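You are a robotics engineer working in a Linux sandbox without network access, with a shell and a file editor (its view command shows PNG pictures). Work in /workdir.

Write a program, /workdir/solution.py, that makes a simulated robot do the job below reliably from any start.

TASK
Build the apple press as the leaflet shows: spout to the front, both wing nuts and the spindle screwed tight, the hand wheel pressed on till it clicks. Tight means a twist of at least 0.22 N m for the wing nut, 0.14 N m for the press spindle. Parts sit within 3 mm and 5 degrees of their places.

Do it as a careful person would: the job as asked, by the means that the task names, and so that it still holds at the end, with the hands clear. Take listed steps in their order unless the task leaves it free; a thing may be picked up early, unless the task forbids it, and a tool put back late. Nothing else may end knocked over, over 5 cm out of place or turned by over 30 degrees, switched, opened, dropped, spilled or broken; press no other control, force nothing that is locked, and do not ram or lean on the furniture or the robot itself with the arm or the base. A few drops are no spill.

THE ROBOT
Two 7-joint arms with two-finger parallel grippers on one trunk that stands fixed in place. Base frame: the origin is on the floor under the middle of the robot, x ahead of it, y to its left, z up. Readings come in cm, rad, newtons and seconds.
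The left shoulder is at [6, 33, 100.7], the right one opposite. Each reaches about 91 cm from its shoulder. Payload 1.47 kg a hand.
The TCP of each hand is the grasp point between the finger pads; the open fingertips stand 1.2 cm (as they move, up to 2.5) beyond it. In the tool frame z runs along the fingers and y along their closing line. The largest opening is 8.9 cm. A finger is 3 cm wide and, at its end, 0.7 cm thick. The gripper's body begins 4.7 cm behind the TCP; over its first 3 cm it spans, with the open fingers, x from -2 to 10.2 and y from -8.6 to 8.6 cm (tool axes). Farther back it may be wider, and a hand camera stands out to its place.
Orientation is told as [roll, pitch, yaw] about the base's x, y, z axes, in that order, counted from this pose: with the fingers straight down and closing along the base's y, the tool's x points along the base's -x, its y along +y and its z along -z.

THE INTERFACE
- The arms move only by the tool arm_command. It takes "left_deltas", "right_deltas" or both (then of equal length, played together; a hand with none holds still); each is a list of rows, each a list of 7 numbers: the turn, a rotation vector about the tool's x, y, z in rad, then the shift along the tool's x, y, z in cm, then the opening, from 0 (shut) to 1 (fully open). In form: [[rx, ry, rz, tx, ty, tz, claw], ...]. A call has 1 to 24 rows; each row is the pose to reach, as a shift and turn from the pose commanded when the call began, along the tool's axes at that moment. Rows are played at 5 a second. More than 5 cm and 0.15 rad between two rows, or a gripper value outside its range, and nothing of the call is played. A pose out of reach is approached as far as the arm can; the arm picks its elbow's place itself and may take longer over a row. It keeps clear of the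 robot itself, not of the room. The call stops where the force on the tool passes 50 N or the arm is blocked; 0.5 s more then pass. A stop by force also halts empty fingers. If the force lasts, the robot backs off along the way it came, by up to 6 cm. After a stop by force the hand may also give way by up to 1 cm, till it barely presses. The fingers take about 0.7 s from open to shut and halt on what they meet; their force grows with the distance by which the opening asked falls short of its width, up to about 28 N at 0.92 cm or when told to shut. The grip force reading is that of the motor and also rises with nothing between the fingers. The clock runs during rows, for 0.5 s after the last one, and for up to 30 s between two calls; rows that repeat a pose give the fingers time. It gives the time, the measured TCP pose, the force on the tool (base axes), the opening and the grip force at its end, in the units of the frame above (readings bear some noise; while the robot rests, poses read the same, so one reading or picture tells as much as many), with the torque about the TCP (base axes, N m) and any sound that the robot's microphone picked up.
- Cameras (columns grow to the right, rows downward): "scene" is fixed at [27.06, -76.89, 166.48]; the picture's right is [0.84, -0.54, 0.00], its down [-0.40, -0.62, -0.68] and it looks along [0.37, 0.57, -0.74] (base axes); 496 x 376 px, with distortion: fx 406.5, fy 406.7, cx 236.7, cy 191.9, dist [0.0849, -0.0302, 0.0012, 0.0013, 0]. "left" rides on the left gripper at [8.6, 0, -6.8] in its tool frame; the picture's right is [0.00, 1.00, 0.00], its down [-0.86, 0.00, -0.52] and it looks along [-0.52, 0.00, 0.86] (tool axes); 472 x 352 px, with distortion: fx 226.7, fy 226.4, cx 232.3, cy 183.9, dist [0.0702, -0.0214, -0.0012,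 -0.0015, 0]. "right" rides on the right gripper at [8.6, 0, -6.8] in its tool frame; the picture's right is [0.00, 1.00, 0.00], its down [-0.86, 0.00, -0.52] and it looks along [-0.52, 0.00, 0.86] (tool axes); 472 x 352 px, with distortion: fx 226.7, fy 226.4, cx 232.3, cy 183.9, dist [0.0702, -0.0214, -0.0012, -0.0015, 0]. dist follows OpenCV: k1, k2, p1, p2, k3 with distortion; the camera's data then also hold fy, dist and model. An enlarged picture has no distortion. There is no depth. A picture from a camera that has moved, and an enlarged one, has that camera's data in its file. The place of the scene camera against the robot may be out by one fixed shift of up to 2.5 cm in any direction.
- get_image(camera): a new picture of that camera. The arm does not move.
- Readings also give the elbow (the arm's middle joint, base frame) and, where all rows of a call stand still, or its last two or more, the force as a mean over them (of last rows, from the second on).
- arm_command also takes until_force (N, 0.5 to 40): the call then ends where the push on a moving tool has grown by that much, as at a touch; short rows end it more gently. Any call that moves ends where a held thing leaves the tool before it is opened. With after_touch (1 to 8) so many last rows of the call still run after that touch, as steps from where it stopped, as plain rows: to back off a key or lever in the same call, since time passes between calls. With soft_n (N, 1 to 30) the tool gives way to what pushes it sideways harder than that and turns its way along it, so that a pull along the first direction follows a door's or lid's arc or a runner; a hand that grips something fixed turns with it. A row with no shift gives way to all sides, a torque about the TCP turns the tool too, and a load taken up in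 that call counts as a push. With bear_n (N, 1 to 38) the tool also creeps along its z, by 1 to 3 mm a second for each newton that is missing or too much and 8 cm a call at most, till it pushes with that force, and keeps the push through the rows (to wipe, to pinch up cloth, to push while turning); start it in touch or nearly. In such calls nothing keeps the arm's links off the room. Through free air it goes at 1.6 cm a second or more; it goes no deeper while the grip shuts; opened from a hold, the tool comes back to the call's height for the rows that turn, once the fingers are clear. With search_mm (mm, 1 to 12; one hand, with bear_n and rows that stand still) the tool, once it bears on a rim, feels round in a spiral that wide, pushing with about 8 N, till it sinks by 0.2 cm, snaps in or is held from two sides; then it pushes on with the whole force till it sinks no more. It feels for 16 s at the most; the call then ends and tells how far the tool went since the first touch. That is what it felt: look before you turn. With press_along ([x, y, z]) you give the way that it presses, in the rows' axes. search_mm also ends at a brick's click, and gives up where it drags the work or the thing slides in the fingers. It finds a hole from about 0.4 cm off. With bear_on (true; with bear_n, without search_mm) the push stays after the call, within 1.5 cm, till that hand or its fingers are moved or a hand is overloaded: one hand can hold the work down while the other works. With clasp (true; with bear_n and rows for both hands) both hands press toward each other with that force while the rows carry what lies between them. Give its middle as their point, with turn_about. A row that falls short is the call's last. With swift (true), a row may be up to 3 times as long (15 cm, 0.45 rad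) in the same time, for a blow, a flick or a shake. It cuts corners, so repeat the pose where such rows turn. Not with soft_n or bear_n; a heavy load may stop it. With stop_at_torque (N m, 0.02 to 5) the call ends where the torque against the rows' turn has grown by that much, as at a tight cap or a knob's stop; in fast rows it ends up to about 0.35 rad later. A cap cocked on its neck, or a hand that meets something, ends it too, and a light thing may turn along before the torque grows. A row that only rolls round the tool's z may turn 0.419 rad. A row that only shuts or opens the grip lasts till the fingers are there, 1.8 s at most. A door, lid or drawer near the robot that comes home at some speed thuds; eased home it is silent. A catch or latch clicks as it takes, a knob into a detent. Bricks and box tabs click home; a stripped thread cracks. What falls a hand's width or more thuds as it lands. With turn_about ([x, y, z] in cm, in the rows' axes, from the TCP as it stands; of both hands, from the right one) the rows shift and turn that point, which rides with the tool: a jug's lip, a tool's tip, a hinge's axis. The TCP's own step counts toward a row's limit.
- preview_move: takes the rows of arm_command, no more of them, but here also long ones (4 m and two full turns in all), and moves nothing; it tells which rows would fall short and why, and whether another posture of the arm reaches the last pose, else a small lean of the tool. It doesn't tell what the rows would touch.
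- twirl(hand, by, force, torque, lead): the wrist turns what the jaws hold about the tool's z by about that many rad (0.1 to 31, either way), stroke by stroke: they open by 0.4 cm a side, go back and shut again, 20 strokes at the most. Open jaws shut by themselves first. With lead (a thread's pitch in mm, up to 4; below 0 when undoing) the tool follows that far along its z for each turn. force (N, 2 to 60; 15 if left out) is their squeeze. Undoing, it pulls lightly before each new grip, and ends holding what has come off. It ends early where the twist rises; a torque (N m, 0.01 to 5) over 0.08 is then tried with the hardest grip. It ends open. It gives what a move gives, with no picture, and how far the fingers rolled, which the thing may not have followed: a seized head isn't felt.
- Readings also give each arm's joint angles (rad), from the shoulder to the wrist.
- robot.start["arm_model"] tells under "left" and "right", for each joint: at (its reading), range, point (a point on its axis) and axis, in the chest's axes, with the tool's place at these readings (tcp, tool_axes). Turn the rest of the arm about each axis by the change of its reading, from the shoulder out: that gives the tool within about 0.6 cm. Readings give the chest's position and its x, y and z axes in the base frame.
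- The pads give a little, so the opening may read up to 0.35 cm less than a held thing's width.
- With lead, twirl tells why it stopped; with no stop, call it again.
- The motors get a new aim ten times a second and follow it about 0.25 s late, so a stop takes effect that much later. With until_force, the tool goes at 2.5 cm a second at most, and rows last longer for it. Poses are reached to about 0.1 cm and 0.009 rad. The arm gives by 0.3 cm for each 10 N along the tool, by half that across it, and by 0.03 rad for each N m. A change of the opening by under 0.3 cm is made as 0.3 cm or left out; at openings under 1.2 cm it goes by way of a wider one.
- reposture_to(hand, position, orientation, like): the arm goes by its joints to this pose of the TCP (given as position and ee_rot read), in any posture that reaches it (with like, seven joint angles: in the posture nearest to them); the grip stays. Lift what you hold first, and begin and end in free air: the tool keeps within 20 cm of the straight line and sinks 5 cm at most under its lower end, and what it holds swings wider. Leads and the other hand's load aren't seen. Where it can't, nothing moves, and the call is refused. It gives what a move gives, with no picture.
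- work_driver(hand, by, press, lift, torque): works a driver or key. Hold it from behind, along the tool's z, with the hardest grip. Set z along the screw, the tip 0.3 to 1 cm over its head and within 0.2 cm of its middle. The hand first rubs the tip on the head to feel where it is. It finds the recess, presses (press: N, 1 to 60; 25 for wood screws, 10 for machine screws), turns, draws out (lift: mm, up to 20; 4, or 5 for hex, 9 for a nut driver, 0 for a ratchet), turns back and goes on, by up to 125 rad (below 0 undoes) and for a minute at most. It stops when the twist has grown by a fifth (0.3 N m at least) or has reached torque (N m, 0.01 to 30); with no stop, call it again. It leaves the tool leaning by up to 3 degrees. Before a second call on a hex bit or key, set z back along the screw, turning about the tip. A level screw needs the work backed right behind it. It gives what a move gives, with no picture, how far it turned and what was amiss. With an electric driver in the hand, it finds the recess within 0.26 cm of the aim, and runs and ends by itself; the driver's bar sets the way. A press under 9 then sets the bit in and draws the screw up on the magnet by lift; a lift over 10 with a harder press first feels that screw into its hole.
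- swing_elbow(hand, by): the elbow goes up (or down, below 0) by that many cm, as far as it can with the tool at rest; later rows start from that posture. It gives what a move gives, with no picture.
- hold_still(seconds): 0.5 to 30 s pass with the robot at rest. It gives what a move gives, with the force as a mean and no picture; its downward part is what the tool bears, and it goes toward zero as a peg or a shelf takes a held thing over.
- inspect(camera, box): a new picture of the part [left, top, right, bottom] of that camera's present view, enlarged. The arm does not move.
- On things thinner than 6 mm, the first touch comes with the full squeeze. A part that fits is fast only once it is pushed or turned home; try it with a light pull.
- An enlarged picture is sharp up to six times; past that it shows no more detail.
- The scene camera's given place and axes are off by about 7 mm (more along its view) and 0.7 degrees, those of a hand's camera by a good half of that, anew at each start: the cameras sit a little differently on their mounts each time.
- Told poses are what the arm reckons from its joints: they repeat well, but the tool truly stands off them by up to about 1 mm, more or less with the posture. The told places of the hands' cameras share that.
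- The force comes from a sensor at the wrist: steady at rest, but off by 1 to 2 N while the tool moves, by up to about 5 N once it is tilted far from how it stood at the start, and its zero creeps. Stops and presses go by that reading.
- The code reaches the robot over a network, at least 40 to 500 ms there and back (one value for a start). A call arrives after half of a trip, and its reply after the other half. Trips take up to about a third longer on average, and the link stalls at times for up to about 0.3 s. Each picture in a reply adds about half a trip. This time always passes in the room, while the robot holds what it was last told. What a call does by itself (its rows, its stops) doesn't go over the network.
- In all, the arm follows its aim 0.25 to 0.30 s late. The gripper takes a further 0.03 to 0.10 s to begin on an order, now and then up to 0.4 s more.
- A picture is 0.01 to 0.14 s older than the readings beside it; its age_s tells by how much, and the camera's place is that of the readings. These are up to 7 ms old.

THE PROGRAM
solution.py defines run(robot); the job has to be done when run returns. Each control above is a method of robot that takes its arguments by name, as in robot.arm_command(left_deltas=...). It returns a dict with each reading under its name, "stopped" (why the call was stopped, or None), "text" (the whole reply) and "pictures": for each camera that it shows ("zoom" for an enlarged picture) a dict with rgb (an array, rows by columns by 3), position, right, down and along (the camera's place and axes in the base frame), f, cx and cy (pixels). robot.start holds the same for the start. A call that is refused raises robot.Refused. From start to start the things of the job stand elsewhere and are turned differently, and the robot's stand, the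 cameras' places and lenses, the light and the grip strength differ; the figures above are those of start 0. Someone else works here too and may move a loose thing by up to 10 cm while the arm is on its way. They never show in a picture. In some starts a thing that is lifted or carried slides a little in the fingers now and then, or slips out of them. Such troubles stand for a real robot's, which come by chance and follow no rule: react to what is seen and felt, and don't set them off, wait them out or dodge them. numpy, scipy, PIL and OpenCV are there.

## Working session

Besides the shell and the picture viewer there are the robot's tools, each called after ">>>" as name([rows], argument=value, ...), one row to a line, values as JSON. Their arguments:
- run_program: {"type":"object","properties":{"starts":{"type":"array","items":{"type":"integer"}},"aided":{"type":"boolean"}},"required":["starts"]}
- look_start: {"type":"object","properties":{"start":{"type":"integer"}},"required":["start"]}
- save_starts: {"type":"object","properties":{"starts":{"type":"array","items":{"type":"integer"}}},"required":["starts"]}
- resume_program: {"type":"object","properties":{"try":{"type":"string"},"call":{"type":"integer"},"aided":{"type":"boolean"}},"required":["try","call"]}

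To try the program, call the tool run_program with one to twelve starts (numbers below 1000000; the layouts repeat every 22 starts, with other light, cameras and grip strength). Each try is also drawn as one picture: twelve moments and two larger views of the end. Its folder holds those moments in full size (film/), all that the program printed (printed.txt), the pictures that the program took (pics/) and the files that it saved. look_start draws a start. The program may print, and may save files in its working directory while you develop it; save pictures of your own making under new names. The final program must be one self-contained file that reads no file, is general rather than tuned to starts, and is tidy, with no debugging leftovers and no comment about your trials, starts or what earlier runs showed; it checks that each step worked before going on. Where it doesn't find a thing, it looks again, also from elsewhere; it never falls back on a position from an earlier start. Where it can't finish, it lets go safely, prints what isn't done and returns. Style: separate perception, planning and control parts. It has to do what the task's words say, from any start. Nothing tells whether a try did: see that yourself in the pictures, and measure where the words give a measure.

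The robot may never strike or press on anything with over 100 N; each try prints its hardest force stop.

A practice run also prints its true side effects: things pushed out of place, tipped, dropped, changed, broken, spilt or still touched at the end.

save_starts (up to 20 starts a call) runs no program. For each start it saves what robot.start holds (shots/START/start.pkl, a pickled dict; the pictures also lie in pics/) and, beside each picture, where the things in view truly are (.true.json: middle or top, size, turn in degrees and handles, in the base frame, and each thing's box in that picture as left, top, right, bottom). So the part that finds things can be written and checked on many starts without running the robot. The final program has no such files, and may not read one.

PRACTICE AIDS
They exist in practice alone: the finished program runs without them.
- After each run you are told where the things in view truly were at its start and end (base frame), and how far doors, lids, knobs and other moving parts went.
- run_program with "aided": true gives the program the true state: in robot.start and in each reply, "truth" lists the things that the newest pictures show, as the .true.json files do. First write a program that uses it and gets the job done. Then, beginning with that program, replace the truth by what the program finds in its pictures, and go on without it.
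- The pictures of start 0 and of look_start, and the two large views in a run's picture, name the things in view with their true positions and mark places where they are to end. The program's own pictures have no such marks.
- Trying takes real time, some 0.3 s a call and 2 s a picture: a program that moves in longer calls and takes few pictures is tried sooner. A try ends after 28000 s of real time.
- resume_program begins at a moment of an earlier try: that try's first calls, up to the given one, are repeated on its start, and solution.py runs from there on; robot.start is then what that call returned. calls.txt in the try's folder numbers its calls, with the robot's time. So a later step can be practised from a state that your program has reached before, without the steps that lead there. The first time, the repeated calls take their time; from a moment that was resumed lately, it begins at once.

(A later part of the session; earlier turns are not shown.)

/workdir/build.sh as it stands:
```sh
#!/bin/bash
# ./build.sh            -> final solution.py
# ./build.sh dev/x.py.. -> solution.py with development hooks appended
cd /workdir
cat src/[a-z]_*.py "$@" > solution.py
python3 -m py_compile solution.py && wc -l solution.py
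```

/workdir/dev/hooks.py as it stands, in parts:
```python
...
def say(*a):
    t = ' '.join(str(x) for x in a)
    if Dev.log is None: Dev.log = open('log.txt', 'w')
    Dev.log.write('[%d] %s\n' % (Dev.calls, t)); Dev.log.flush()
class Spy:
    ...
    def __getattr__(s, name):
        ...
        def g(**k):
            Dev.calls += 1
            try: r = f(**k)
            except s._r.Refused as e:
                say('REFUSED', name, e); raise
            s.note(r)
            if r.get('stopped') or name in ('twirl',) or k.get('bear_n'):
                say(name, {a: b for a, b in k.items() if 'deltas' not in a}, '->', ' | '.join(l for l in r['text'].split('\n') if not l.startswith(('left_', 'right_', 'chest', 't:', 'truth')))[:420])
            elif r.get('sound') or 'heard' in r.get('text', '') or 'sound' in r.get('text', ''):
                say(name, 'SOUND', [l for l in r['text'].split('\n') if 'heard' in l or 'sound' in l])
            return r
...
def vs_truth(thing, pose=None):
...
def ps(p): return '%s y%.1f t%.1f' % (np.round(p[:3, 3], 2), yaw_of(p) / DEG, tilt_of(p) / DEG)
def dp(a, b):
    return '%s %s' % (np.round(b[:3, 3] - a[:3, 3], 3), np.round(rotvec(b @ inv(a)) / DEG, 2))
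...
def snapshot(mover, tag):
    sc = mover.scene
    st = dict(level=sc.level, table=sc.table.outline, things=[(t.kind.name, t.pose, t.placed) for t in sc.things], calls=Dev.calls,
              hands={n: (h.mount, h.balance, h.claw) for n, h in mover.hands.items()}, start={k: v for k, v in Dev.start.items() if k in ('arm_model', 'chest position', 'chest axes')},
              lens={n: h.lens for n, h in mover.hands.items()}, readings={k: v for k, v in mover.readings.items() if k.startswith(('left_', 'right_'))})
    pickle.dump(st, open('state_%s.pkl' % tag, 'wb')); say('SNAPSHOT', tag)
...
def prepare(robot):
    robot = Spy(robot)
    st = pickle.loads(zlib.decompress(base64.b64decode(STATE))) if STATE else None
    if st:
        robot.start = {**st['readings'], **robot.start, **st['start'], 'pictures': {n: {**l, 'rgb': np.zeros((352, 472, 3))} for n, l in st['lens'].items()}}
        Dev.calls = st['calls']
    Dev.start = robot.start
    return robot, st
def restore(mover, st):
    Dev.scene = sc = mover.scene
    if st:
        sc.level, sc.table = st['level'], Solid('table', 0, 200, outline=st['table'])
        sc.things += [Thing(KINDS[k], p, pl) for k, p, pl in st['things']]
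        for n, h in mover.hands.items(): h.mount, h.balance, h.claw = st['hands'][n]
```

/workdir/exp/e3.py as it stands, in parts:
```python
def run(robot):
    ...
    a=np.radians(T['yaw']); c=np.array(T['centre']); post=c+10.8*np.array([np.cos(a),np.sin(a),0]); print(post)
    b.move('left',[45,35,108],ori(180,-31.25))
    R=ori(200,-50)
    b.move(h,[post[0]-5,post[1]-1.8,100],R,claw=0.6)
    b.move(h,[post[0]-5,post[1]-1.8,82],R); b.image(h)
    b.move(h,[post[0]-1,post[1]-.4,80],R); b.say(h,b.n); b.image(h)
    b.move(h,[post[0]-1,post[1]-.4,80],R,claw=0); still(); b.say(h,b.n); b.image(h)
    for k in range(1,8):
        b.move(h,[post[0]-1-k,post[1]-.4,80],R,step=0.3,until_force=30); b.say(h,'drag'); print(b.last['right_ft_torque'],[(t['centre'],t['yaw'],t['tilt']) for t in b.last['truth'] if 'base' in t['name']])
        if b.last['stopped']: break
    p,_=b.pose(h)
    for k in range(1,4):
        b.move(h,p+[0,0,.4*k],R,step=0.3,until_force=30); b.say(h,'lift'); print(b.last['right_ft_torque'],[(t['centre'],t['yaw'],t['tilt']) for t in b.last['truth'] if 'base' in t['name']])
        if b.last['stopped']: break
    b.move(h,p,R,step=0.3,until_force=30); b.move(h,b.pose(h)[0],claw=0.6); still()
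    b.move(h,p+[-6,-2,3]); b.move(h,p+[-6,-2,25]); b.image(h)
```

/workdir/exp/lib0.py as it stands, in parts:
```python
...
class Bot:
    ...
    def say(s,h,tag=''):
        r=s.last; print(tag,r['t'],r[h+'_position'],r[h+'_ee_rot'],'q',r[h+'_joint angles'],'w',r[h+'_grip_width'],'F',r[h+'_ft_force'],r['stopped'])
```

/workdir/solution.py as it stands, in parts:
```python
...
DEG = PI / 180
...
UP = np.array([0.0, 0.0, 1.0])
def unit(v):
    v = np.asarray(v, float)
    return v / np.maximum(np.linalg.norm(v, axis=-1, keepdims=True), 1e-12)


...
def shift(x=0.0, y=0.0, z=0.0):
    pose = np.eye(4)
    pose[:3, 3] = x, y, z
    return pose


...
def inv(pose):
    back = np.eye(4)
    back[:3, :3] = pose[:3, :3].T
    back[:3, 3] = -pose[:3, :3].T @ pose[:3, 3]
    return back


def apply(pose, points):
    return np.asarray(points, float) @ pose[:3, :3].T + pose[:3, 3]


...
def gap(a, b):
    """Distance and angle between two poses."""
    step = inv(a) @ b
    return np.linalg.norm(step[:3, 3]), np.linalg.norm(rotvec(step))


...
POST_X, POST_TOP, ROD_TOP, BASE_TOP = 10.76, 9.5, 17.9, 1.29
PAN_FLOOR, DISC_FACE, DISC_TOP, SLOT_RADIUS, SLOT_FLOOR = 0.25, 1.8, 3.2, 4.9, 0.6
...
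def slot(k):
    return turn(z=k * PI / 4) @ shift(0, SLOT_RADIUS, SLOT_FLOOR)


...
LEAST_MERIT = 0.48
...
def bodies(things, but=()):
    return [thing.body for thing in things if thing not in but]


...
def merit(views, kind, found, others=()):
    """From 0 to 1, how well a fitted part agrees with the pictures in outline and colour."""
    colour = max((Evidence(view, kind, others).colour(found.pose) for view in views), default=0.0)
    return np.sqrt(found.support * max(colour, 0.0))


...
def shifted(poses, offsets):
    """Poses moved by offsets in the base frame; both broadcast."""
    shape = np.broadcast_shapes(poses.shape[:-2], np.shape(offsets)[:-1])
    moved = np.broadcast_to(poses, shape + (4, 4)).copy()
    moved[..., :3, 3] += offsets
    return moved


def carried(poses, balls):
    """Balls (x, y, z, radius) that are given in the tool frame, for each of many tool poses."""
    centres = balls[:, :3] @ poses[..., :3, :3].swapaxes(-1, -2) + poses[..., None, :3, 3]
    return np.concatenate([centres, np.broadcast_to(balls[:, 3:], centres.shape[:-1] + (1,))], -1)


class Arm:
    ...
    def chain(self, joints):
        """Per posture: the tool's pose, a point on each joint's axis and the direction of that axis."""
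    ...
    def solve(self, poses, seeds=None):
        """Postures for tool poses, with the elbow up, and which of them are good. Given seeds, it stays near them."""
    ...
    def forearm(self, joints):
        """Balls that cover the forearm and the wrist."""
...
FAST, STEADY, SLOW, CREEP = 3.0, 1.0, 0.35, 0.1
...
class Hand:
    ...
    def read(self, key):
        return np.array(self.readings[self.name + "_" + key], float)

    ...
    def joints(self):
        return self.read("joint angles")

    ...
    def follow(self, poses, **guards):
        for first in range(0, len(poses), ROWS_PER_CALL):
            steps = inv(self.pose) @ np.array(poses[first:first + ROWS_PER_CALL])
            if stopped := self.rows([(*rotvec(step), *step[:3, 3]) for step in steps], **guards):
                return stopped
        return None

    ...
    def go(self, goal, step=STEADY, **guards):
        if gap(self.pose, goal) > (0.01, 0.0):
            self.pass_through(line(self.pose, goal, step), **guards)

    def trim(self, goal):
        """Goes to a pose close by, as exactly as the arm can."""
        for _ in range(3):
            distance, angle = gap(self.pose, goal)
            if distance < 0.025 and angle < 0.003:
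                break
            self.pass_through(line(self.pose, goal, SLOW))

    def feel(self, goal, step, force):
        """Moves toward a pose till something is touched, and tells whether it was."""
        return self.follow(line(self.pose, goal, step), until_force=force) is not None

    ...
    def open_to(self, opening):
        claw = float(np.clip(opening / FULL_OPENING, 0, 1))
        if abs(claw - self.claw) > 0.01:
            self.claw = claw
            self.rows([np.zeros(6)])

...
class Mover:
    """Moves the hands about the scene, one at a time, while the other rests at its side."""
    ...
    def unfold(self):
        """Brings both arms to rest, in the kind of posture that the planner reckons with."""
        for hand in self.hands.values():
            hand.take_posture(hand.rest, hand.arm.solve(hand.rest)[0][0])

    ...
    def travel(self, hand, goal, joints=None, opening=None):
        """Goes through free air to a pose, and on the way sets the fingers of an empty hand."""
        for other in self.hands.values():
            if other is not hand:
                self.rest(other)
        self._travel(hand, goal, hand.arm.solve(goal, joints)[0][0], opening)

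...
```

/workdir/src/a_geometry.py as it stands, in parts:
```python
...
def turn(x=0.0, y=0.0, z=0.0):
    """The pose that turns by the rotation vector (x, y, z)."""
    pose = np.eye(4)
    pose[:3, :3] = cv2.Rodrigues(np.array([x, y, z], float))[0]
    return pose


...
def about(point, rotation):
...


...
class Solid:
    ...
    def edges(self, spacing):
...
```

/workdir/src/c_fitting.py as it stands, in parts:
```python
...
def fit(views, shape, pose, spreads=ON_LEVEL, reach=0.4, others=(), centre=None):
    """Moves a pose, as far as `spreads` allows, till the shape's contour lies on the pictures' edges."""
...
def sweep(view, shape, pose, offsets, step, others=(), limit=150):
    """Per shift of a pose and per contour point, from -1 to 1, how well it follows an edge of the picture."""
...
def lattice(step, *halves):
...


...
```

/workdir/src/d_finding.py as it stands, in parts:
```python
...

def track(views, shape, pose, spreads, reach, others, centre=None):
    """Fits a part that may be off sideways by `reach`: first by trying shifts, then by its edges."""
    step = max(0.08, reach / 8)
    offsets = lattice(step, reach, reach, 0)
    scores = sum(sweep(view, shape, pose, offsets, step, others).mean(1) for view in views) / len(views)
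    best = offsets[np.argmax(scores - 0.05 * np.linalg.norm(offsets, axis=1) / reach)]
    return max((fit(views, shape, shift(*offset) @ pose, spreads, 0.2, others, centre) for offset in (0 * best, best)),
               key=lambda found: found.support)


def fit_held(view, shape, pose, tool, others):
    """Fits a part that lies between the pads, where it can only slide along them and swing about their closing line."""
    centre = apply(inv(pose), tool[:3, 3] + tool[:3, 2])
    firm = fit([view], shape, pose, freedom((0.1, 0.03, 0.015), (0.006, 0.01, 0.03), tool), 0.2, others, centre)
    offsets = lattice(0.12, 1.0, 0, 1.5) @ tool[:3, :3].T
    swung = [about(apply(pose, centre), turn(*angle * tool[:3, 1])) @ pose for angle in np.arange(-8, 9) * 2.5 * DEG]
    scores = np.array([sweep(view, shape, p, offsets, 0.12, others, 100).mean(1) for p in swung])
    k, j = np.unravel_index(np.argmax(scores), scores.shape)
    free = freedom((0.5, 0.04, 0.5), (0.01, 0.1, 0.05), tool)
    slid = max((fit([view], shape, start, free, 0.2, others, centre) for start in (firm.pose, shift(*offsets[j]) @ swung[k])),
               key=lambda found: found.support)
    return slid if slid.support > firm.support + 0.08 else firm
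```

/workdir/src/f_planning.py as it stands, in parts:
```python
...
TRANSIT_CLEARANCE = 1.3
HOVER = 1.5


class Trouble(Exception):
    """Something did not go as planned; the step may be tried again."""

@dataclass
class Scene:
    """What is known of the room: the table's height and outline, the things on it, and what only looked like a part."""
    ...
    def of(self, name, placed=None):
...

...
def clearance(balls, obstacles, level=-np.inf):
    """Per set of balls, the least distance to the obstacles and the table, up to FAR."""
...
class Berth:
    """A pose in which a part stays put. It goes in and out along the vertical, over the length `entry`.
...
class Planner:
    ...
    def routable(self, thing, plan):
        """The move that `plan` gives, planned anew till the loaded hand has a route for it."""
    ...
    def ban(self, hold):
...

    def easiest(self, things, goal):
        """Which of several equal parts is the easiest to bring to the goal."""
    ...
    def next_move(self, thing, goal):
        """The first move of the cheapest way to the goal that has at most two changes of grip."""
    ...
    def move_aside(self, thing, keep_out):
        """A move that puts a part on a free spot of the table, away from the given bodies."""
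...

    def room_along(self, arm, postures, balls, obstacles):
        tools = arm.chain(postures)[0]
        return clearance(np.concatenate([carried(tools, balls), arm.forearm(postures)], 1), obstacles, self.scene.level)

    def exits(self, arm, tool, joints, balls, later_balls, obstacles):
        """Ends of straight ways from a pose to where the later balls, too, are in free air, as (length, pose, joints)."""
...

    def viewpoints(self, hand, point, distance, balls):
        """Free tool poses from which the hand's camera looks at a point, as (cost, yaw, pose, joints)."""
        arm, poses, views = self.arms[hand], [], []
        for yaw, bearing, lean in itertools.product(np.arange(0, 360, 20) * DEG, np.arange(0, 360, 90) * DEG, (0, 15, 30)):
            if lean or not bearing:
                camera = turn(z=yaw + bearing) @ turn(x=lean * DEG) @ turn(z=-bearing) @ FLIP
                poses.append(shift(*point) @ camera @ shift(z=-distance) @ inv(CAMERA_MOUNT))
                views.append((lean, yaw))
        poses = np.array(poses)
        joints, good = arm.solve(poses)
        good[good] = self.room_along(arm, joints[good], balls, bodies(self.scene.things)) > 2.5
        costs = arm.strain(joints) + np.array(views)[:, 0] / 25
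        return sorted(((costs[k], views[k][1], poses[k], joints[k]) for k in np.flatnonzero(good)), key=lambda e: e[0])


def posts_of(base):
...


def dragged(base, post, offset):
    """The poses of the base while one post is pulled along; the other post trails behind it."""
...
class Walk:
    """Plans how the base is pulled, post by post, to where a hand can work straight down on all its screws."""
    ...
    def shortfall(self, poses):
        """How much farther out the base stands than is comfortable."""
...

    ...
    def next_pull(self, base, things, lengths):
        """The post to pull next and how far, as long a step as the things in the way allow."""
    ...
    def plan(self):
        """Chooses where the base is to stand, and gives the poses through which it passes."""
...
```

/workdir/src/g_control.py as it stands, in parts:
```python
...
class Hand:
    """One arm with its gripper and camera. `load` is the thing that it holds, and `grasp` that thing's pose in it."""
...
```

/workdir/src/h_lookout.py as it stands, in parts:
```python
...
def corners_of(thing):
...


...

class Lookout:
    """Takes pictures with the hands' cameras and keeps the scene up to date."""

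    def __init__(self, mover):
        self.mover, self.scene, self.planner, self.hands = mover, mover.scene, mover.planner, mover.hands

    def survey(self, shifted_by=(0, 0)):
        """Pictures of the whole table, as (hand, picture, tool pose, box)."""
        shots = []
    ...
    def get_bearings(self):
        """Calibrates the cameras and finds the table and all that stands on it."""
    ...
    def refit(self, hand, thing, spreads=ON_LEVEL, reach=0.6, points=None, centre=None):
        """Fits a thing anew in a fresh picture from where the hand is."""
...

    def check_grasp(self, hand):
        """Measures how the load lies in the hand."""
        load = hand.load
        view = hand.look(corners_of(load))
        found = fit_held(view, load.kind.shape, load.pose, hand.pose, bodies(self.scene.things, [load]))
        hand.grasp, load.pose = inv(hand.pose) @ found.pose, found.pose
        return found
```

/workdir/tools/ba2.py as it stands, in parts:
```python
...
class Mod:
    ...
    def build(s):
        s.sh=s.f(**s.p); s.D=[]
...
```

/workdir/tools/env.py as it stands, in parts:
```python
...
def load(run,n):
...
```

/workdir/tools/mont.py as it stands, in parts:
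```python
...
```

```bash
cd /workdir && cat runs/009_start1/log.txt; grep -v travel runs/009_start4/log.txt; tail -2 runs/009_start1/calls.txt; ls runs/009_start1
```

```text
[4] right [-0.571 -0.637 -0.009  2.304  0.258  1.115 -0.653] [-0.558 -0.636 -0.016  2.303  0.248  1.113 -0.642] [-0.01   0.042  0.   ] [ 0.   -0.1   0.21]
[4] left [-0.567 -0.632 -0.009  2.297  0.251  1.121 -0.644] [-0.559 -0.637 -0.016  2.304  0.248  1.114 -0.642] [0.04  0.012 0.02 ] [-0.1   0.31  0.04]
[6] travel right [ 70. -58. 104.] calls 2 miss [-0.02 -0.01  0.04] [0.18 0.38 0.18] dq 0.14
[17] travel right [ 40.  -49.5 112. ] calls 2 miss [-0.01   0.002  0.04 ] [-0.16  0.02  0.02] dq 0.01
[19] travel left [ 70.  32. 104.] calls 2 miss [-0.03  0.06  0.07] [0.07 0.32 0.29] dq 0.39
[30] travel left [ 53.  47. 112.] calls 2 miss [0.06 0.07 0.01] [ 0.25  0.12 -0.12] dq 0.13
[37] travel left [ 53.  21. 112.] calls 4 miss [-0.01  0.03  0.07] [-0.    0.23  0.09] dq 0.02
[44] travel left [ 40.   49.5 112. ] calls 4 miss [ 0.    -0.078 -0.02 ] [-0.1  -0.1   0.27] dq 0.02
[49] travel right [ 53.  -6. 112.] calls 5 miss [-0.02 -0.1  -0.03] [-0.    0.12  0.09] dq 0.03
[54] travel right [ 53. -33. 112.] calls 2 miss [-0.05 -0.07  0.01] [ 0.2  -0.17  0.03] dq 0.45
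[61] travel right [ 53. -60. 112.] calls 4 miss [ 0.05 -0.02 -0.01] [0.34 0.   0.3 ] dq 0.05
[66] travel right [ 67.1 -45.4  95.9] calls 2 miss [-0.016  0.    -0.   ] [ 0.04 -0.18 -0.1 ] dq 0.01
[69] travel right [ 74.4 -41.1 100.4] calls 2 miss [ 0.038 -0.004 -0.054] [0.09 0.2  0.11] dq 0.09
[73] travel right [ 77.3 -36.6 101.3] calls 3 miss [-0.034 -0.023 -0.06 ] [-0.05  0.27  0.11] dq 0.49
[78] travel right [ 68.2 -33.4  97.9] calls 4 miss [ 0.009 -0.015  0.015] [ 0.09 -0.08 -0.1 ] dq 0.01
[81] travel right [ 71.7 -38.9  99.8] calls 2 miss [-0.02  -0.071 -0.01 ] [-0.19  0.09  0.09] dq 0.06
[85] travel right [ 40.  -49.5 112. ] calls 3 miss [-0.01  -0.028  0.01 ] [-0.1   0.08 -0.14] dq 0.19
[88] travel left [72.6 21.6 97.5] calls 3 miss [-0.037  0.026  0.025] [-0.    0.    0.11] dq 0.13
[91] travel left [74.4 25.6 95.5] calls 2 miss [-0.003 -0.045 -0.   ] [ 0.03 -0.25  0.06] dq 0.08
[94] travel left [66.5  9.6 97.5] calls 2 miss [ 0.027 -0.053 -0.015] [0.11 0.11 0.05] dq 0.04
[97] travel left [ 76.1  11.1 100.9] calls 2 miss [0.012 0.04  0.   ] [-0.16 -0.35 -0.18] dq 0.43
[103] travel left [67.1  6.6 97.5] calls 5 miss [ 0.005  0.028 -0.005] [-0.26 -0.13 -0.01] dq 0.01
[109] travel left [ 40.   49.5 112. ] calls 5 miss [ 0.03   0.012 -0.03 ] [-0.1   0.08  0.16] dq 0.01
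[111] travel right [ 63.5 -43.7 104.6] calls 2 miss [-0.014 -0.016 -0.044] [ 0.07 -0.16  0.17] dq 0.11
[114] travel right [ 55.9 -31.8 100.8] calls 2 miss [-0.045 -0.005  0.026] [-0.19  0.09 -0.08] dq 0.33
[117] travel right [ 52.2 -32.5 100.8] calls 2 miss [ 0.021 -0.028 -0.004] [ 0.25 -0.1  -0.04] dq 0.34
[118] level 74.01400357107472 cpu 49.662552578
[118] right mount [ 0.065 -0.045 -0.241] [-0.38  0.68 -0.29]
[118] left mount [-0.007 -0.131  0.022] [-0.07 -0.05  0.37]
[118] base [ 70.43 -14.38  74.01] y-84.8 t0.0 err [0.23 0.22 0.06] yaw 0.2 (true tilt 0)
[118] beam [ 55.87 -14.88  74.01] y88.4 t0.0 err [0.17 0.12 0.01] yaw 0.4 (true tilt 0)
[118] pan [81.6  10.41 74.01] y-92.7 t0.0 err [0.2  0.28 0.01] yaw 0.3 (true tilt 0)
[118] disc [ 81.12 -37.2   74.01] y0.5 t0.0 err [0.22 0.1  0.01] yaw 0.5 (true tilt 0)
[118] hoop [ 85.65 -56.73  74.01] y81.3 t0.0 err [0.35 0.07 0.01] yaw 0.3 (true tilt 0)
[118] wheel [ 64.81 -57.35  74.01] y55.2 t0.0 
[118] plate [69.72 30.77 74.01] y-0.3 t0.0 err [0.02 0.07 0.01] yaw -22.3 (true tilt 0)
[118] rack [56.82 12.48 74.01] y93.8 t0.0 
[118] stave [60.45  5.89 74.61] y94.0 t0.0 err [0.05 0.09 0.06] yaw -0.0 (true tilt 0)
[118] stave [59.85 15.   74.61] y94.3 t0.0 err [0.05 0.   0.06] yaw 0.3 (true tilt 0)
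[118] stave [53.76  9.99 74.61] y93.8 t0.0 err [ 0.06 -0.01  0.06] yaw -0.2 (true tilt 0)
[118] stave [53.46 14.54 74.61] y94.1 t0.0 err [0.06 0.04 0.06] yaw 0.1 (true tilt 0)
[118] stave [60.14 10.42 74.61] y93.9 t0.0 err [0.04 0.02 0.06] yaw -0.1 (true tilt 0)
[118] stave [53.2  19.16 74.61] y93.5 t0.0 err [0.1  0.06 0.06] yaw -0.5 (true tilt 0)
[118] stave [59.59 19.56 74.61] y93.4 t0.0 err [0.09 0.06 0.06] yaw -0.6 (true tilt 0)
[118] stave [54.06  5.46 74.61] y93.9 t0.0 err [0.06 0.06 0.06] yaw -0.1 (true tilt 0)
[118] holder [ 67.3  -44.37  74.01] y0.2 t0.0 
[118] spacer [ 65.58 -34.86  74.01] y-0.2 t0.0 err [0.28 0.14 0.01] yaw -35.2 (true tilt 0)
[118] spacer [ 87.02 -23.32  74.01] y-0.6 t0.0 err [0.22 0.18 0.01] yaw -39.6 (true tilt 0)
[118] spindle [ 67.29 -44.36  74.81] y7.8 t0.0 
[118] nut [ 57.17 -35.43  74.01] y113.1 t0.0 
[118] nut [ 52.07 -36.31  74.01] y99.8 t0.0 
[118] SNAPSHOT found
[4] right [-0.572 -0.641 -0.005  2.307  0.257  1.112 -0.651] [-0.558 -0.636 -0.016  2.304  0.248  1.113 -0.642] [ 0.01  -0.003  0.03 ] [-0.16 -0.21  0.02]
[4] left [-0.576 -0.641 -0.005  2.307  0.258  1.114 -0.651] [-0.559 -0.637 -0.016  2.304  0.248  1.113 -0.643] [-0.04  -0.003 -0.01 ] [-0.   -0.15 -0.02]
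[116] level 74.02175017987915 cpu 61.997947917000005
[116] right mount [-0.22  -0.07  -0.118] [ 0.08 -0.16  0.15]
[116] left mount [-0.028 -0.119 -0.15 ] [-0.01  0.36 -0.  ]
[116] base [ 72.52 -18.53  74.02] y0.5 t0.0 err [ 0.02 -0.03  0.07] yaw 0.5 (true tilt 0)
[116] beam [ 52.86 -21.79  74.02] y88.7 t0.0 err [0.06 0.01 0.02] yaw -0.3 (true tilt 0)
[116] pan [83.87  7.65 74.02] y-96.2 t0.0 err [-0.02  0.02  0.02] yaw -0.2 (true tilt 0)
[116] disc [ 79.31 -40.01  74.02] y5.6 t0.0 err [ 0.01 -0.01  0.02] yaw -0.4 (true tilt 0)
[116] hoop [ 79.32 -60.42  74.02] y71.6 t0.0 err [ 0.12 -0.02  0.02] yaw -0.4 (true tilt 0)
[116] wheel [ 56.96 -61.2   74.02] y50.7 t0.0 
[116] plate [73.27 29.32 74.02] y0.4 t0.0 err [-0.03  0.02  0.02] yaw 86.4 (true tilt 0)
[116] rack [59.39 12.54 74.02] y83.2 t0.0 
[116] stave [55.9  10.63 74.62] y82.3 t0.0 err [-0.    0.03  0.07] yaw -0.7 (true tilt 0)
[116] stave [55.39  6.12 74.62] y83.0 t0.0 err [-0.01  0.02  0.07] yaw 0.0 (true tilt 0)
[116] stave [56.45 15.2  74.62] y82.2 t0.0 err [-0.05 -0.    0.07] yaw -0.8 (true tilt 0)
[116] stave [62.27  9.78 74.62] y82.3 t0.0 err [-0.03 -0.12  0.07] yaw -0.7 (true tilt 0)
[116] stave [63.37 19.   74.62] y82.6 t0.0 err [-0.03  0.    0.07] yaw -0.4 (true tilt 0)
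[116] stave [62.83 14.38 74.62] y83.0 t0.0 err [ 0.03 -0.02  0.07] yaw 0.0 (true tilt 0)
[116] stave [57.02 19.78 74.62] y82.4 t0.0 err [ 0.02 -0.02  0.07] yaw -0.6 (true tilt 0)
[116] stave [61.72  5.21 74.62] y82.2 t0.0 err [ 0.02 -0.09  0.07] yaw -0.8 (true tilt 0)
[116] holder [ 64.   -52.01  74.02] y0.2 t0.0 
[116] spacer [ 61.79 -39.55  74.02] y0.0 t0.0 err [ 0.09 -0.05  0.02] yaw -14.0 (true tilt 0)
[116] spacer [ 65.01 -69.51  74.02] y-0.2 t0.0 err [ 0.01 -0.01  0.02] yaw 23.8 (true tilt 0)
[116] spindle [ 58.35 -56.24  75.39] y164.5 t90.0 
[116] nut [ 58.19 -32.33  74.02] y97.6 t0.0 
[116] nut [ 66.5  -42.83  74.02] y82.1 t0.0 
[116] SNAPSHOT found
117 288.9 s arm_command
118 289.2 s inspect
calls.txt
film
film.png
log.txt
pics
printed.txt
solution.py
state_found.pkl
v0067.pkl
v0070.pkl
v0074.pkl
v0079.pkl
v0082.pkl
v0089.pkl
v0092.pkl
v0095.pkl
v0098.pkl
v0104.pkl
v0112.pkl
v0115.pkl
v0118.pkl
```

```bash
cd /workdir && python3 - <<'E'
p='/workdir/src/f_planning.py'; s=open(p).read()
old=s[s.index("    def room_along(self"):s.index("    def viewpoints(self")]
new='''    def exits(self, arm, tool, joints, balls, later_balls, obstacles, floor):
        """Ends of straight ways from a pose to where the later balls, too, are in free air, as (length, pose, joints)."""
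        def is_free(pose):
            return clearance(carried(pose, later_balls), obstacles, floor) > TRANSIT_CLEARANCE + 0.1

        inward = unit((arm.shoulder - tool[:3, 3]) * (1, 1, 0))
        start = clearance(carried(tool, balls), obstacles, self.scene.level)
        found = [(0.0, tool, joints)] if is_free(tool) else []
        lengths = np.arange(1.0, 25)
        for detour, way in enumerate(unit([UP, UP + 0.35 * inward, UP - tool[:3, 2], UP + inward, -tool[:3, 2], 0.3 * UP + inward])):
            poses = shifted(tool, lengths[:, None] * way)
            postures, good = arm.solve(poses, joints)
            room = clearance(np.concatenate([carried(poses, balls), arm.forearm(postures)], 1), obstacles, self.scene.level)
            good &= (room > min(0.8, start - 0.08)) & (np.abs(np.diff(postures, axis=0, prepend=[joints])).max(1) < 0.15)
            good = np.logical_and.accumulate(good) & (room > TRANSIT_CLEARANCE + 0.1)
            found += [(lengths[k] + 0.8 * detour, poses[k], postures[k]) for k in (1, 3, 6, 9, 13, 17, 22)
                      if good[k] and is_free(poses[k])]
        return sorted(found, key=lambda entry: entry[0])

    def route(self, hand, start, goal, but=()):
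        """A straight way out, postures to swing through, and the pose from which the goal is reached straight.

        Start and goal are each given as (tool pose, joints, balls of the hand). If it can, the route stays above all
        loose things, wherever they may stand by now.
        """
        arm, obstacles = self.arms[hand], bodies(self.scene.things, but)
        balls = start[2] if start[2] is goal[2] else np.vstack([start[2], goal[2]])
        for floor in (self.scene.level + LOOSE_HEIGHT, self.scene.level):
            outs, ins = (self.exits(arm, *end, balls, obstacles, floor) for end in (start, goal))
            for out, into in sorted(itertools.product(outs, ins), key=lambda pair: pair[0][0] + pair[1][0])[:300]:
                if swing_is_free(arm, out[2], into[2], balls, obstacles, floor):
                    return out[1], [out[2], into[2]], into[1]
            for out, into in itertools.product(outs[::-1][:4], ins[::-1][:4]):
                high = (out[2] + into[2]) / 2
                high[1:6] = -0.35, 0, 1.9, 0, 1.2
                if all(swing_is_free(arm, end[2], high, balls, obstacles, floor) for end in (out, into)):
                    return out[1], [out[2], high, into[2]], into[1]
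        raise Trouble("no free route for the %s hand" % hand)

'''
s=s.replace(old,new)
s=s.replace("good[good] = self.room_along(arm, joints[good], balls, bodies(self.scene.things)) > 2.5","good[good] = room_at(arm, joints[good], balls, bodies(self.scene.things), self.scene.level + LOOSE_HEIGHT) > 2.5")
s=s.replace('''@dataclass
class Move:''','''def room_at(arm, postures, balls, obstacles, floor):
    """Per posture, the clearance of the hand and the forearm."""
    tools = arm.chain(postures)[0]
    return clearance(np.concatenate([carried(tools, balls), arm.forearm(postures)], 1), obstacles, floor)


def swing_is_free(arm, first, last, balls, obstacles, floor):
    """Whether all joints can turn at once from one posture to another."""
    count = 3 + int(np.abs(last - first) @ (65, 65, 55, 55, 35, 35, 14) / 1.5)
    postures = np.linspace(first, last, count)
    return all(room_at(arm, part, balls, obstacles, floor).min() > TRANSIT_CLEARANCE
               for part in (postures[count // 2:][:1], postures[::6], postures))


@dataclass
class Move:''')
s=s.replace("HOVER = 1.5\n","HOVER = 1.5\nLOOSE_HEIGHT = 8.0\n")
open(p,'w').write(s)
p='/workdir/src/h_lookout.py'; s=open(p).read()
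s=s.replace('''    def check_grasp(self''','''    def sight(self, hand, thing):
        """Brings a loose part's pose up to date, or finds that it is no longer there."""
        view, found = self.refit(hand, thing)
        if merit([view], thing.kind, found, bodies(self.scene.things, [thing])) < LEAST_MERIT:
            raise Lost(thing)
        thing.pose = found.pose

    def check_grasp(self''')
s=s.replace('''class Lookout:''','''class Lost(Trouble):
    """A thing is not where it was thought to be."""

    def __init__(self, thing):
        super().__init__("the %s is not where it was" % thing.kind.name)
        self.thing = thing


class Lookout:''')
open(p,'w').write(s)
E
cat > src/i_handling.py <<'E'


# ======================================================================================
# Control: taking parts up and putting them down
# ======================================================================================

TOUCH, BUMP, DRAG = 5.0, 8.0, 38.0


class Handler:
    """Takes parts from berth to berth, checking each stage by sight and touch."""

    def __init__(self, mover, lookout):
        self.mover, self.lookout = mover, lookout
        self.scene, self.planner, self.hands = mover.scene, mover.planner, mover.hands

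    def grip(self, thing, hold):
        """Shuts a hand on a thing where it stands, and gives that hand."""
        hand, thing.pose = self.hands[hold.hand], hold.part
        self.mover.travel(hand, hold.standoff, hold.joints, hold.opening)
        self.lookout.sight(hand, thing)
        tool = thing.pose @ hold.grip.tool
        if gap(tool, hold.tool)[0] > 0.8 or gap(tool, hold.tool)[1] > 6 * DEG:
            raise Trouble("the %s stands otherwise than was planned for" % thing.kind.name)
        standoff = shift(*hold.away) @ tool
        hand.go(standoff)
        if not hand.feel(tool, SLOW, BUMP):
            hand.trim(tool)
            hand.open_to(0)
            if abs(hand.width - hold.grip.site.width + 0.1) < 0.4:
                return hand
            hand.open_to(hold.opening)
        hand.go(standoff)
        self.planner.ban(hold)
        raise Trouble("the grip on the %s failed" % thing.kind.name)

    def take(self, thing, move):
        hand = self.grip(thing, move.take)
        grasp = inv(hand.pose) @ thing.pose
        hand.load, hand.grasp = thing, shift(y=-apply(grasp, move.take.grip.site.at[:3, 3])[1]) @ grasp
        hand.go(shift(z=move.source.entry + HOVER) @ hand.pose, 2 * SLOW)
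        self.lookout.check_grasp(hand)
        return hand

    def lower(self, hand, pose, entry, force=TOUCH):
        """Lowers the load to a pose till it bears, and gives by how much it stands proud."""
        tool = pose @ inv(hand.grasp)
        hand.trim(shift(z=entry + 0.4) @ tool)
        heights = np.arange(entry + 0.4, -0.6, -CREEP)
        heights = heights[(heights > entry - 0.6) | (heights < 0.6) | (np.arange(len(heights)) % 3 == 0)]
        hand.follow(shifted(tool, heights[:, None] * UP), until_force=force)
        return hand.load.pose[2, 3] - pose[2, 3]

    def let_go(self, hand, hold):
        hand.load = None
        hand.open_to(hold.opening)
        hand.go(shift(*hold.away) @ hand.pose, 2 * SLOW)

    def aim(self, hand, berth, pose):
        """Where the load has to go, by a fresh look at what is to receive it."""
        host = berth.host
        self.lookout.check_grasp(hand)
        if host is None:
            return pose
        points = np.vstack([corners_of(hand.load), apply(pose, hand.load.kind.shape.points[::20])])
        _, found = self.lookout.refit(hand, host, points=corners_of(host))
        change, host.pose = found.pose @ inv(host.pose), found.pose
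        return change @ pose

    def put(self, hand, move):
        thing, hold, berth = hand.load, move.leave, move.target
        self.mover.travel(hand, shift(z=berth.entry + HOVER) @ hold.part @ inv(hand.grasp), hold.joints)
        pose = hold.part
        for attempt in range(3):
            pose = self.aim(hand, berth, pose)
            proud = self.lower(hand, pose, berth.entry)
            say("proud", round(proud, 2), dp(pose, thing.pose), hand.read("ft_force"), hand.read("ft_torque"), vs_truth(thing))
            if proud < 0.3 or berth.host is None:
                break
            self.aim(hand, berth, pose)
            hand.go(shift(z=berth.entry + 0.5 - proud) @ hand.pose)
        else:
            raise SystemExit
        self.let_go(hand, hold)
        thing.pose = pose
        self.lookout.sight(hand, thing)

    def carry(self, thing, plan):
        move = self.planner.routable(thing, plan)
        self.put(self.take(thing, move), move)
        return move

    def bring(self, thing, goal):
        """Brings a part to its goal, changing the grip on the way where that is needed."""
        for _ in range(4):
            if self.carry(thing, lambda: self.planner.next_move(thing, goal)).target is goal:
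                thing.placed = True
                return
        raise Trouble("the %s did not get to its place" % thing.kind.name)

    def pull(self, base, hold, offset):
        """Drags the base by one of its posts."""
        hand = self.grip(base, hold)
        start = hand.pose
        hand.feel(shift(*offset) @ start, SLOW, DRAG)
        moved = (hand.pose - start)[:3, 3] * (1, 1, 0)
        post = np.argmin(np.linalg.norm(posts_of(base.pose) - start[:3, 3], axis=1))
        base.pose = dragged(base.pose, post, moved)[-1]
        self.let_go(hand, hold)
        _, found = self.lookout.refit(hand, base, reach=1.5)
        base.pose = found.pose
E
cat > src/j_assembly.py <<'E'


# ======================================================================================
# Control: the steps of the leaflet
# ======================================================================================

STAVE_ORDER = (2, 6, 1, 3, 5, 7, 0, 4)


class Assembly:
    def __init__(self, robot):
        self.mover = Mover(robot)
        self.lookout = Lookout(self.mover)
        self.handler = Handler(self.mover, self.lookout)
        self.scene, self.planner = self.mover.scene, self.mover.planner

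    def place_base(self):
        scene, planner, base = self.scene, self.planner, self.scene.one("base")
        walk = Walk(planner)
        way = walk.plan()
        keep_out = [(base.kind.shape, pose) for pose in way[::3] + way[-1:]]
        for thing in [t for t in scene.things if t is not base and t.kind.sites and walk.room(way, [t]).min() < 1.0]:
            self.handler.carry(thing, lambda: planner.move_aside(thing, keep_out))
        while walk.shortfall(base.pose) > 0 and (pull := walk.next_pull(base.pose, scene.things, (7, 5, 3, 1.5))):
            self.handler.pull(base, walk.hold(*pull), pull[1])
        base.placed = True

    def fit_part(self, name, host, pose, entry, upright=False):
        goal = Berth(host.pose @ pose, entry, host, upright)
        thing = self.planner.easiest(self.scene.of(name, False), goal)
        self.handler.bring(thing, goal)
        return thing

    def steps(self):
        one = self.scene.one
        yield "base", self.place_base
        yield "pan", lambda: self.fit_part("pan", one("base"), shift(z=BASE_TOP), 1.3)
        yield "disc", lambda: self.fit_part("disc", one("pan"), shift(z=PAN_FLOOR), 1.2)
        for k in STAVE_ORDER:
            yield "stave%d" % k, lambda: self.fit_part("stave", one("disc"), slot(k), DISC_FACE - SLOT_FLOOR)
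E
cat > dev/t2.py <<'E'
FIRST, LAST = None, None
def run(robot):
    robot, st = prepare(robot); t0 = time.process_time()
    A = Assembly(robot); m = A.mover; restore(m, st)
    try:
        if not st:
            m.unfold(); A.lookout.get_bearings(); snapshot(m, 'found')
        on = FIRST in (None, 'found')
        for name, step in A.steps():
            if on:
                say('=====', name, 'cpu %.0f' % (time.process_time() - t0)); step(); snapshot(m, name)
                if name == LAST: break
            on = on or name == FIRST
    except (Trouble, SystemExit) as e:
        import traceback; say('TROUBLE', repr(e), traceback.format_exc()[-700:]); print('TROUBLE', e)
E
cat > res.sh <<'E'
#!/bin/bash
# ./res.sh RUN TAG [LAST] [main]  -> solution.py that goes on from a snapshot; prints the call number
cd /workdir
python3 - "$@" <<'P' > dev/_state.py
import sys,pickle,zlib,base64
run,tag=sys.argv[1:3]; last=sys.argv[3] if len(sys.argv)>3 else None
st=pickle.load(open(f'runs/{run}/state_{tag}.pkl','rb'))
print('STATE = %r\nFIRST, LAST = %r, %r'%(base64.b64encode(zlib.compress(pickle.dumps(st))).decode(),tag,last))
print('resume',run,'call',st['calls'],file=sys.stderr)
P
./build.sh dev/hooks.py ${4:-dev/t2.py} dev/_state.py
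E
chmod +x res.sh; ./res.sh 009_start4 found disc
```

```text
2225 solution.pyresume 009_start4 call 116
```

>>> resume_program(try="009_start4", call=116, aided=true)

```text
start 4: the program ran to its end; ended at 454 s after 64 calls; force stops 0; side effects: none; picture: runs/010_start4/film.png
truly, at the start (base frame, cm): apple press base middle [72.5, -18.5, 82.9], turned 0.0 degrees; juice pan middle [82.3, 7.8, 75.2], turned -96.0 degrees; basket disc middle [79.3, -40.0, 75.6], turned -84.0 degrees; basket stave middle [57.0, 19.8, 78.3], turned -97.0 degrees; basket stave middle [56.5, 15.2, 78.3], turned -97.0 degrees; basket stave middle [55.9, 10.6, 78.3], turned -97.0 degrees; basket stave middle [55.4, 6.1, 78.3], turned -97.0 degrees; basket stave middle [63.4, 19.0, 78.3], turned -97.0 degrees; basket stave middle [62.8, 14.4, 78.3], turned -97.0 degrees; basket stave middle [62.3, 9.9, 78.3], turned -97.0 degrees; basket stave middle [61.7, 5.3, 78.3], turned -97.0 degrees; basket hoop middle [79.2, -60.4, 74.8], turned -108.0 degrees; pressing plate middle [73.3, 29.3, 77.1], turned 94.0 degrees; cross beam middle [52.8, -21.8, 75.6], turned -91.0 degrees; brass spacer middle [61.7, -39.5, 76.0], turned 14.0 degrees; brass spacer middle [65.0, -69.5, 76.0], turned -24.0 degrees
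truly, at the end (base frame, cm): apple press base middle [68.0, -17.6, 82.9], turned -24.0 degrees; juice pan middle [82.3, 7.8, 75.2], turned -96.0 degrees; basket disc middle [79.3, -40.0, 75.6], turned -84.0 degrees; basket stave middle [57.0, 19.8, 78.3], turned -97.0 degrees; basket stave middle [56.5, 15.2, 78.3], turned -97.0 degrees; basket stave middle [55.9, 10.6, 78.3], turned -97.0 degrees; basket stave middle [55.4, 6.1, 78.3], turned -97.0 degrees; basket stave middle [63.4, 19.0, 78.3], turned -97.0 degrees; basket stave middle [62.8, 14.4, 78.3], turned -97.0 degrees; basket stave middle [62.3, 9.9, 78.3], turned -97.0 degrees; basket stave middle [61.7, 5.3, 78.3], turned -97.0 degrees; basket hoop middle [79.2, -60.4, 74.8], turned -108.0 degrees; pressing plate middle [73.3, 29.3, 77.1], turned 94.0 degrees; cross beam middle [64.0, 40.1, 75.6], turned 0.0 degrees; brass spacer middle [61.7, -39.5, 76.0], turned 14.0 degrees; brass spacer middle [65.0, -69.5, 76.0], turned -24.0 degrees
TROUBLE the left hand did not arrive: out of reach
```

```bash
cd /workdir && cat runs/010_start4/log.txt; head -3 runs/010_start4/calls.txt; tail -2 runs/010_start4/calls.txt; python3 tools/mont.py v/a.png 3 0.7 runs/010_start4/o*.jpg
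```

```text
[116] ===== base cpu 0
[118] travel right [ 40.  -49.5 112. ] calls 2 miss [ 0.05  -0.023  0.05 ] [0.16 0.02 0.1 ] dq 0.22
[122] travel left [ 52.9 -21.   81.7] calls 4 miss [0.035 0.008 0.041] [ 0.23  0.11 -0.33] dq 0.44
[123] refit beam sup 0.68 n259 [-0.023  0.02   0.   ] [-0.   -0.   -0.11] err [0.03 0.03 0.02] yaw -0.4 (true tilt 0)
[131] grasp beam sup 0.71 n126 tool-frame [ 0.018 -0.001  0.001] [ 0.   -0.07 -0.21] w 3.39 err [0.01 0.02 0.03] yaw -0.2 (true tilt 0)
[135] travel left [63.8 40.  78.3] calls 4 miss [-0.023 -0.05   0.002] [-0.31 -0.05  0.12] dq 0.08
[136] grasp beam sup 0.71 n126 tool-frame [ 0.007 -0.002  0.   ] [-0.   -0.05 -0.02] w 3.39 err [-0.01 -0.05  0.02] yaw 0.1 (true tilt 0)
[140] arm_command {'until_force': 5.0} -> left joints allow a turn about the tool's z of: [3.491, -3.84] | stopped in row 9 (left hand): the force on the tool changed by as much as was asked; the commanded pose now lies on the row's line, as far along as the tool got
[140] proud 0.03 [-0.01   0.056  0.033] [-0.32  0.12 -0.33] [ 0.2  0.4 -4.6] [-0.05  0.03 -0.01] err [-0.01 -0.04  0.05] yaw -0.3 (true tilt 0)
[143] refit beam sup 0.77 n257 [0.026 0.08  0.   ] [ 0.   -0.   -0.39] err [ 0.03 -0.02  0.02] yaw -0.4 (true tilt 0)
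[146] travel left [ 40.   49.5 112. ] calls 3 miss [ 0.    -0.083  0.   ] [0.1  0.31 0.14] dq 0.16
[149] travel right [ 80.6 -16.9  87.6] calls 3 miss [-0.097  0.011 -0.01 ] [ 0.12 -0.09  0.19] dq 0.21
[150] refit base sup 0.82 n372 [ 0.033 -0.037  0.   ] [-0.    0.   -0.05] err [ 0.05 -0.06  0.07] yaw 0.5 (true tilt 0)
[160] refit base sup 0.48 n345 [ 0.61  -0.478  0.   ] [0.  0.  1.1] err [0.27 0.11 0.07] yaw -1.3 (true tilt 0)
[164] travel right [ 40.  -49.5 112. ] calls 4 miss [0.07  0.007 0.03 ] [0.21 0.31 0.01] dq 0.28
[170] travel left [ 54.9 -18.3  87.6] calls 6 miss [ 0.012  0.001 -0.01 ] [-0.01 -0.08  0.07] dq 0.01
[171] refit base sup 0.76 n408 [-0.246 -0.087  0.   ] [ 0.   -0.    0.81] err [0.02 0.02 0.07] yaw -0.5 (true tilt 0)
[180] TROUBLE Trouble('the left hand did not arrive: out of reach') base, walk.hold(*pull), pull[1])
    ~~~~~~~~~~~~~~~~~^^^^^^^^^^^^^^^^^^^^^^^^^^^^^^^^^
  File "solution.py", line 2062, in pull
    self.let_go(hand, hold)
    ~~~~~~~~~~~^^^^^^^^^^^^
  File "solution.py", line 2010, in let_go
    hand.go(shift(*hold.away) @ hand.pose, 2 * SLOW)
    ~~~~~~~^^^^^^^^^^^^^^^^^^^^^^^^^^^^^^^^^^^^^^^^^
  File "solution.py", line 1711, in go
    self.pass_through(line(self.pose, goal, step), **guards)
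    ~~~~~~~~~~~~~~~~~^^^^^^^^^^^^^^^^^^^^^^^^^^^^^^^^^^^^^^^
  File "solution.py", line 1707, in pass_through
    raise Trouble("the %s hand did not arrive: %s" % (self.name, stopped or "out of reach"))
<run_path>.Trouble: the left hand did not arrive: out of reach

1 3.3 s reposture_to
2 4.8 s hold_still
3 8.1 s reposture_to
179 450.8 s arm_command
180 453.8 s arm_command
```

View /workdir/v/a.png

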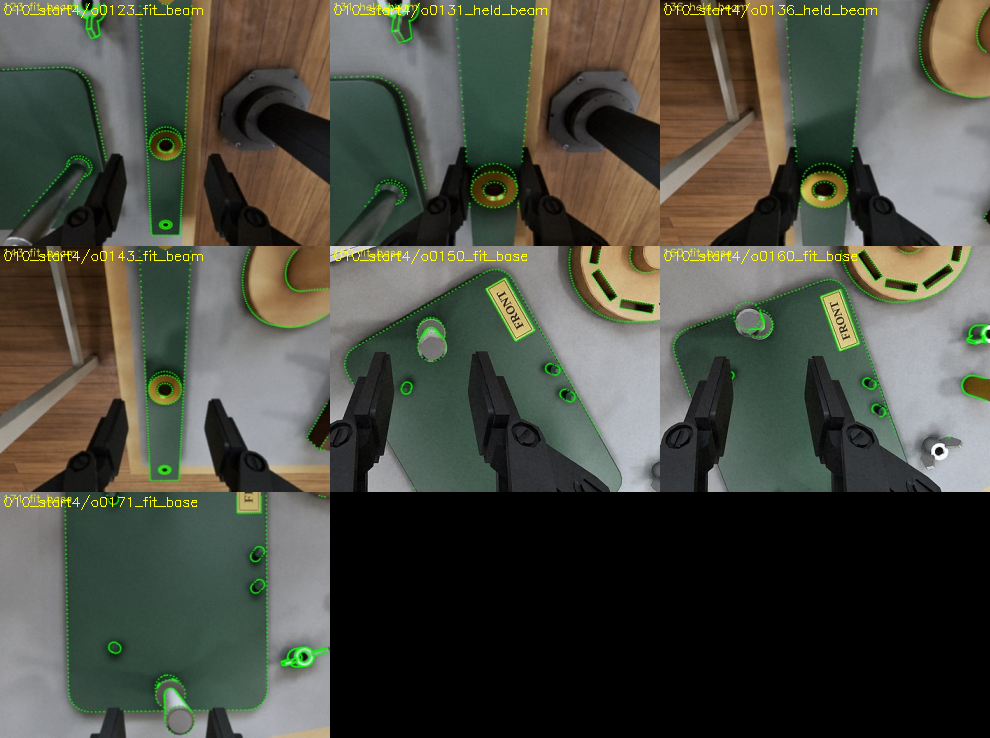

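```bash
cd /workdir && python3 - <<'E'
p='/workdir/dev/hooks.py'; s=open(p).read()
old=s[s.index("            if r.get('stopped') or name in ('twirl',)"):s.index("            return r\n")]
new='''            lines = [l for l in r.get('text', '').split('\\n') if l and not l.startswith(('left_', 'right_', 'chest', 't:', 'truth')) and 'joints allow a turn' not in l and 'times; it has an f' not in l]
            if lines:
                say(name, {a: b for a, b in k.items() if 'deltas' not in a and a not in ('position', 'orientation', 'like')}, '->', ' | '.join(lines).replace("the force on the tool changed by as much as was asked; the commanded pose now lies on the row's line, as far along as the tool got", 'TOUCH')[:420])
'''
s=s.replace(old,new)
s+='''
_pt = Hand.pass_through
def pass_through(self, poses, **k):
    q = self.joints
    try: _pt(self, poses, **k)
    except Trouble:
        say('NOT ARRIVED', self.name, ps(self.pose), dp(self.pose, poses[-1]), 'q0', q, 'q', self.joints, 'ik', self.arm.solve(poses[-1])); raise
Hand.pass_through = pass_through
'''
open(p,'w').write(s)
p='/workdir/src/d_finding.py'; s=open(p).read()
old=s[s.index("def track("):s.index("def fit_held(")]
new='''def track(views, shape, pose, spreads, reach, others, centre=None):
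    """Fits a part that may be off sideways by `reach`: first by trying shifts and turns, then by its edges."""
    step = max(0.08, reach / 8)
    offsets, middle = lattice(step, reach, reach, 0), apply(pose, shape.middle if centre is None else centre)
    twists = np.arange(-4, 5) * reach / 4 if spreads[5, 5] > 0.1 else np.zeros(1)
    poses = [about(middle, turn(z=twist / max(shape.extent, 4))) @ pose for twist in twists]
    scores = np.array([sum(sweep(view, shape, p, offsets, step, others).mean(1) for view in views) for p in poses])
    scores -= 0.05 * len(views) * np.hypot(twists[:, None], np.linalg.norm(offsets, axis=1)) / reach
    k, j = np.unravel_index(np.argmax(scores), scores.shape)
    return max((fit(views, shape, start, spreads, 0.2, others, centre) for start in (pose, shift(*offsets[j]) @ poses[k])),
               key=lambda found: found.support)


'''
s=s.replace(old,new); open(p,'w').write(s)
E
./res.sh 009_start4 found disc
```

```text
2235 solution.pyresume 009_start4 call 116
```

>>> resume_program(try="009_start4", call=116, aided=true)

```text
start 4: the program ran to its end; ended at 454 s after 64 calls; force stops 0; side effects: none; picture: runs/011_start4/film.png
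truly, at the start (base frame, cm): apple press base middle [72.5, -18.5, 82.9], turned 0.0 degrees; juice pan middle [82.3, 7.8, 75.2], turned -96.0 degrees; basket disc middle [79.3, -40.0, 75.6], turned -84.0 degrees; basket stave middle [57.0, 19.8, 78.3], turned -97.0 degrees; basket stave middle [56.5, 15.2, 78.3], turned -97.0 degrees; basket stave middle [55.9, 10.6, 78.3], turned -97.0 degrees; basket stave middle [55.4, 6.1, 78.3], turned -97.0 degrees; basket stave middle [63.4, 19.0, 78.3], turned -97.0 degrees; basket stave middle [62.8, 14.4, 78.3], turned -97.0 degrees; basket stave middle [62.3, 9.9, 78.3], turned -97.0 degrees; basket stave middle [61.7, 5.3, 78.3], turned -97.0 degrees; basket hoop middle [79.2, -60.4, 74.8], turned -108.0 degrees; pressing plate middle [73.3, 29.3, 77.1], turned 94.0 degrees; cross beam middle [52.8, -21.8, 75.6], turned -91.0 degrees; brass spacer middle [61.7, -39.5, 76.0], turned 14.0 degrees; brass spacer middle [65.0, -69.5, 76.0], turned -24.0 degrees
truly, at the end (base frame, cm): apple press base middle [67.9, -17.6, 82.9], turned -22.0 degrees; juice pan middle [82.3, 7.8, 75.2], turned -96.0 degrees; basket disc middle [79.3, -40.0, 75.6], turned -84.0 degrees; basket stave middle [57.0, 19.8, 78.3], turned -97.0 degrees; basket stave middle [56.5, 15.2, 78.3], turned -97.0 degrees; basket stave middle [55.9, 10.6, 78.3], turned -97.0 degrees; basket stave middle [55.4, 6.1, 78.3], turned -97.0 degrees; basket stave middle [63.4, 19.0, 78.3], turned -97.0 degrees; basket stave middle [62.8, 14.4, 78.3], turned -97.0 degrees; basket stave middle [62.3, 9.9, 78.3], turned -97.0 degrees; basket stave middle [61.7, 5.3, 78.3], turned -97.0 degrees; basket hoop middle [79.2, -60.4, 74.8], turned -108.0 degrees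; pressing plate middle [73.3, 29.3, 77.1], turned 94.0 degrees; cross beam middle [64.0, 40.0, 75.6], turned 0.0 degrees; brass spacer middle [61.7, -39.5, 76.0], turned 14.0 degrees; brass spacer middle [65.0, -69.5, 76.0], turned -24.0 degrees
TROUBLE the left hand did not arrive: out of reach
```

```bash
cd /workdir && tail -22 runs/011_start4/log.txt | head -12 | cut -c1-700
```

```text
[150] refit base sup 0.83 n372 [ 0.033 -0.023  0.   ] [-0.    0.   -0.07] err [ 0.05 -0.05  0.07] yaw 0.5 (true tilt 0)
[160] refit base sup 0.78 n353 [ 0.399 -0.712  0.   ] [0.   0.   2.55] err [ 0.01 -0.04  0.07] yaw 0.5 (true tilt 0)
[164] travel right [ 40.  -49.5 112. ] calls 4 miss [0.07  0.027 0.03 ] [ 0.16  0.08 -0.02] dq 0.29
[170] travel left [ 54.7 -18.1  87.6] calls 6 miss [ 0.076 -0.012  0.02 ] [ 0.04  0.08 -0.02] dq 0.01
[171] refit base sup 0.75 n404 [-0.081 -0.011  0.   ] [ 0.    0.   -0.16] err [-0.07 -0.05  0.07] yaw 0.3 (true tilt 0)
[180] NOT ARRIVED left [ 56.26 -11.35  87.69] y-23.6 t149.9 [-1.193 -1.123 -0.25 ] [-0.15  0.51 -1.52] q0 [ 0.836  0.651 -0.108  1.731 -0.321  0.279  0.616] q [ 0.848  0.503 -0.126  1.831 -0.33   0.33   0.628] ik (array([[ 0.876,  0.504, -0.13 ,  1.836, -0.304,  0.325,  0.606]]), array([ True]))
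[180] TROUBLE Trouble('the left hand did not arrive: out of reach') ine 2065, in pull
    self.let_go(hand, hold)
    ~~~~~~~~~~~^^^^^^^^^^^^
  File "solution.py", line 2013, in let_go
    hand.go(shift(*hold.away) @ hand.pose, 2 * SLOW)
    ~~~~~~~^^^^^^^^^^^^^^^^^^^^^^^^^^^^^^^^^^^^^^^^^
```

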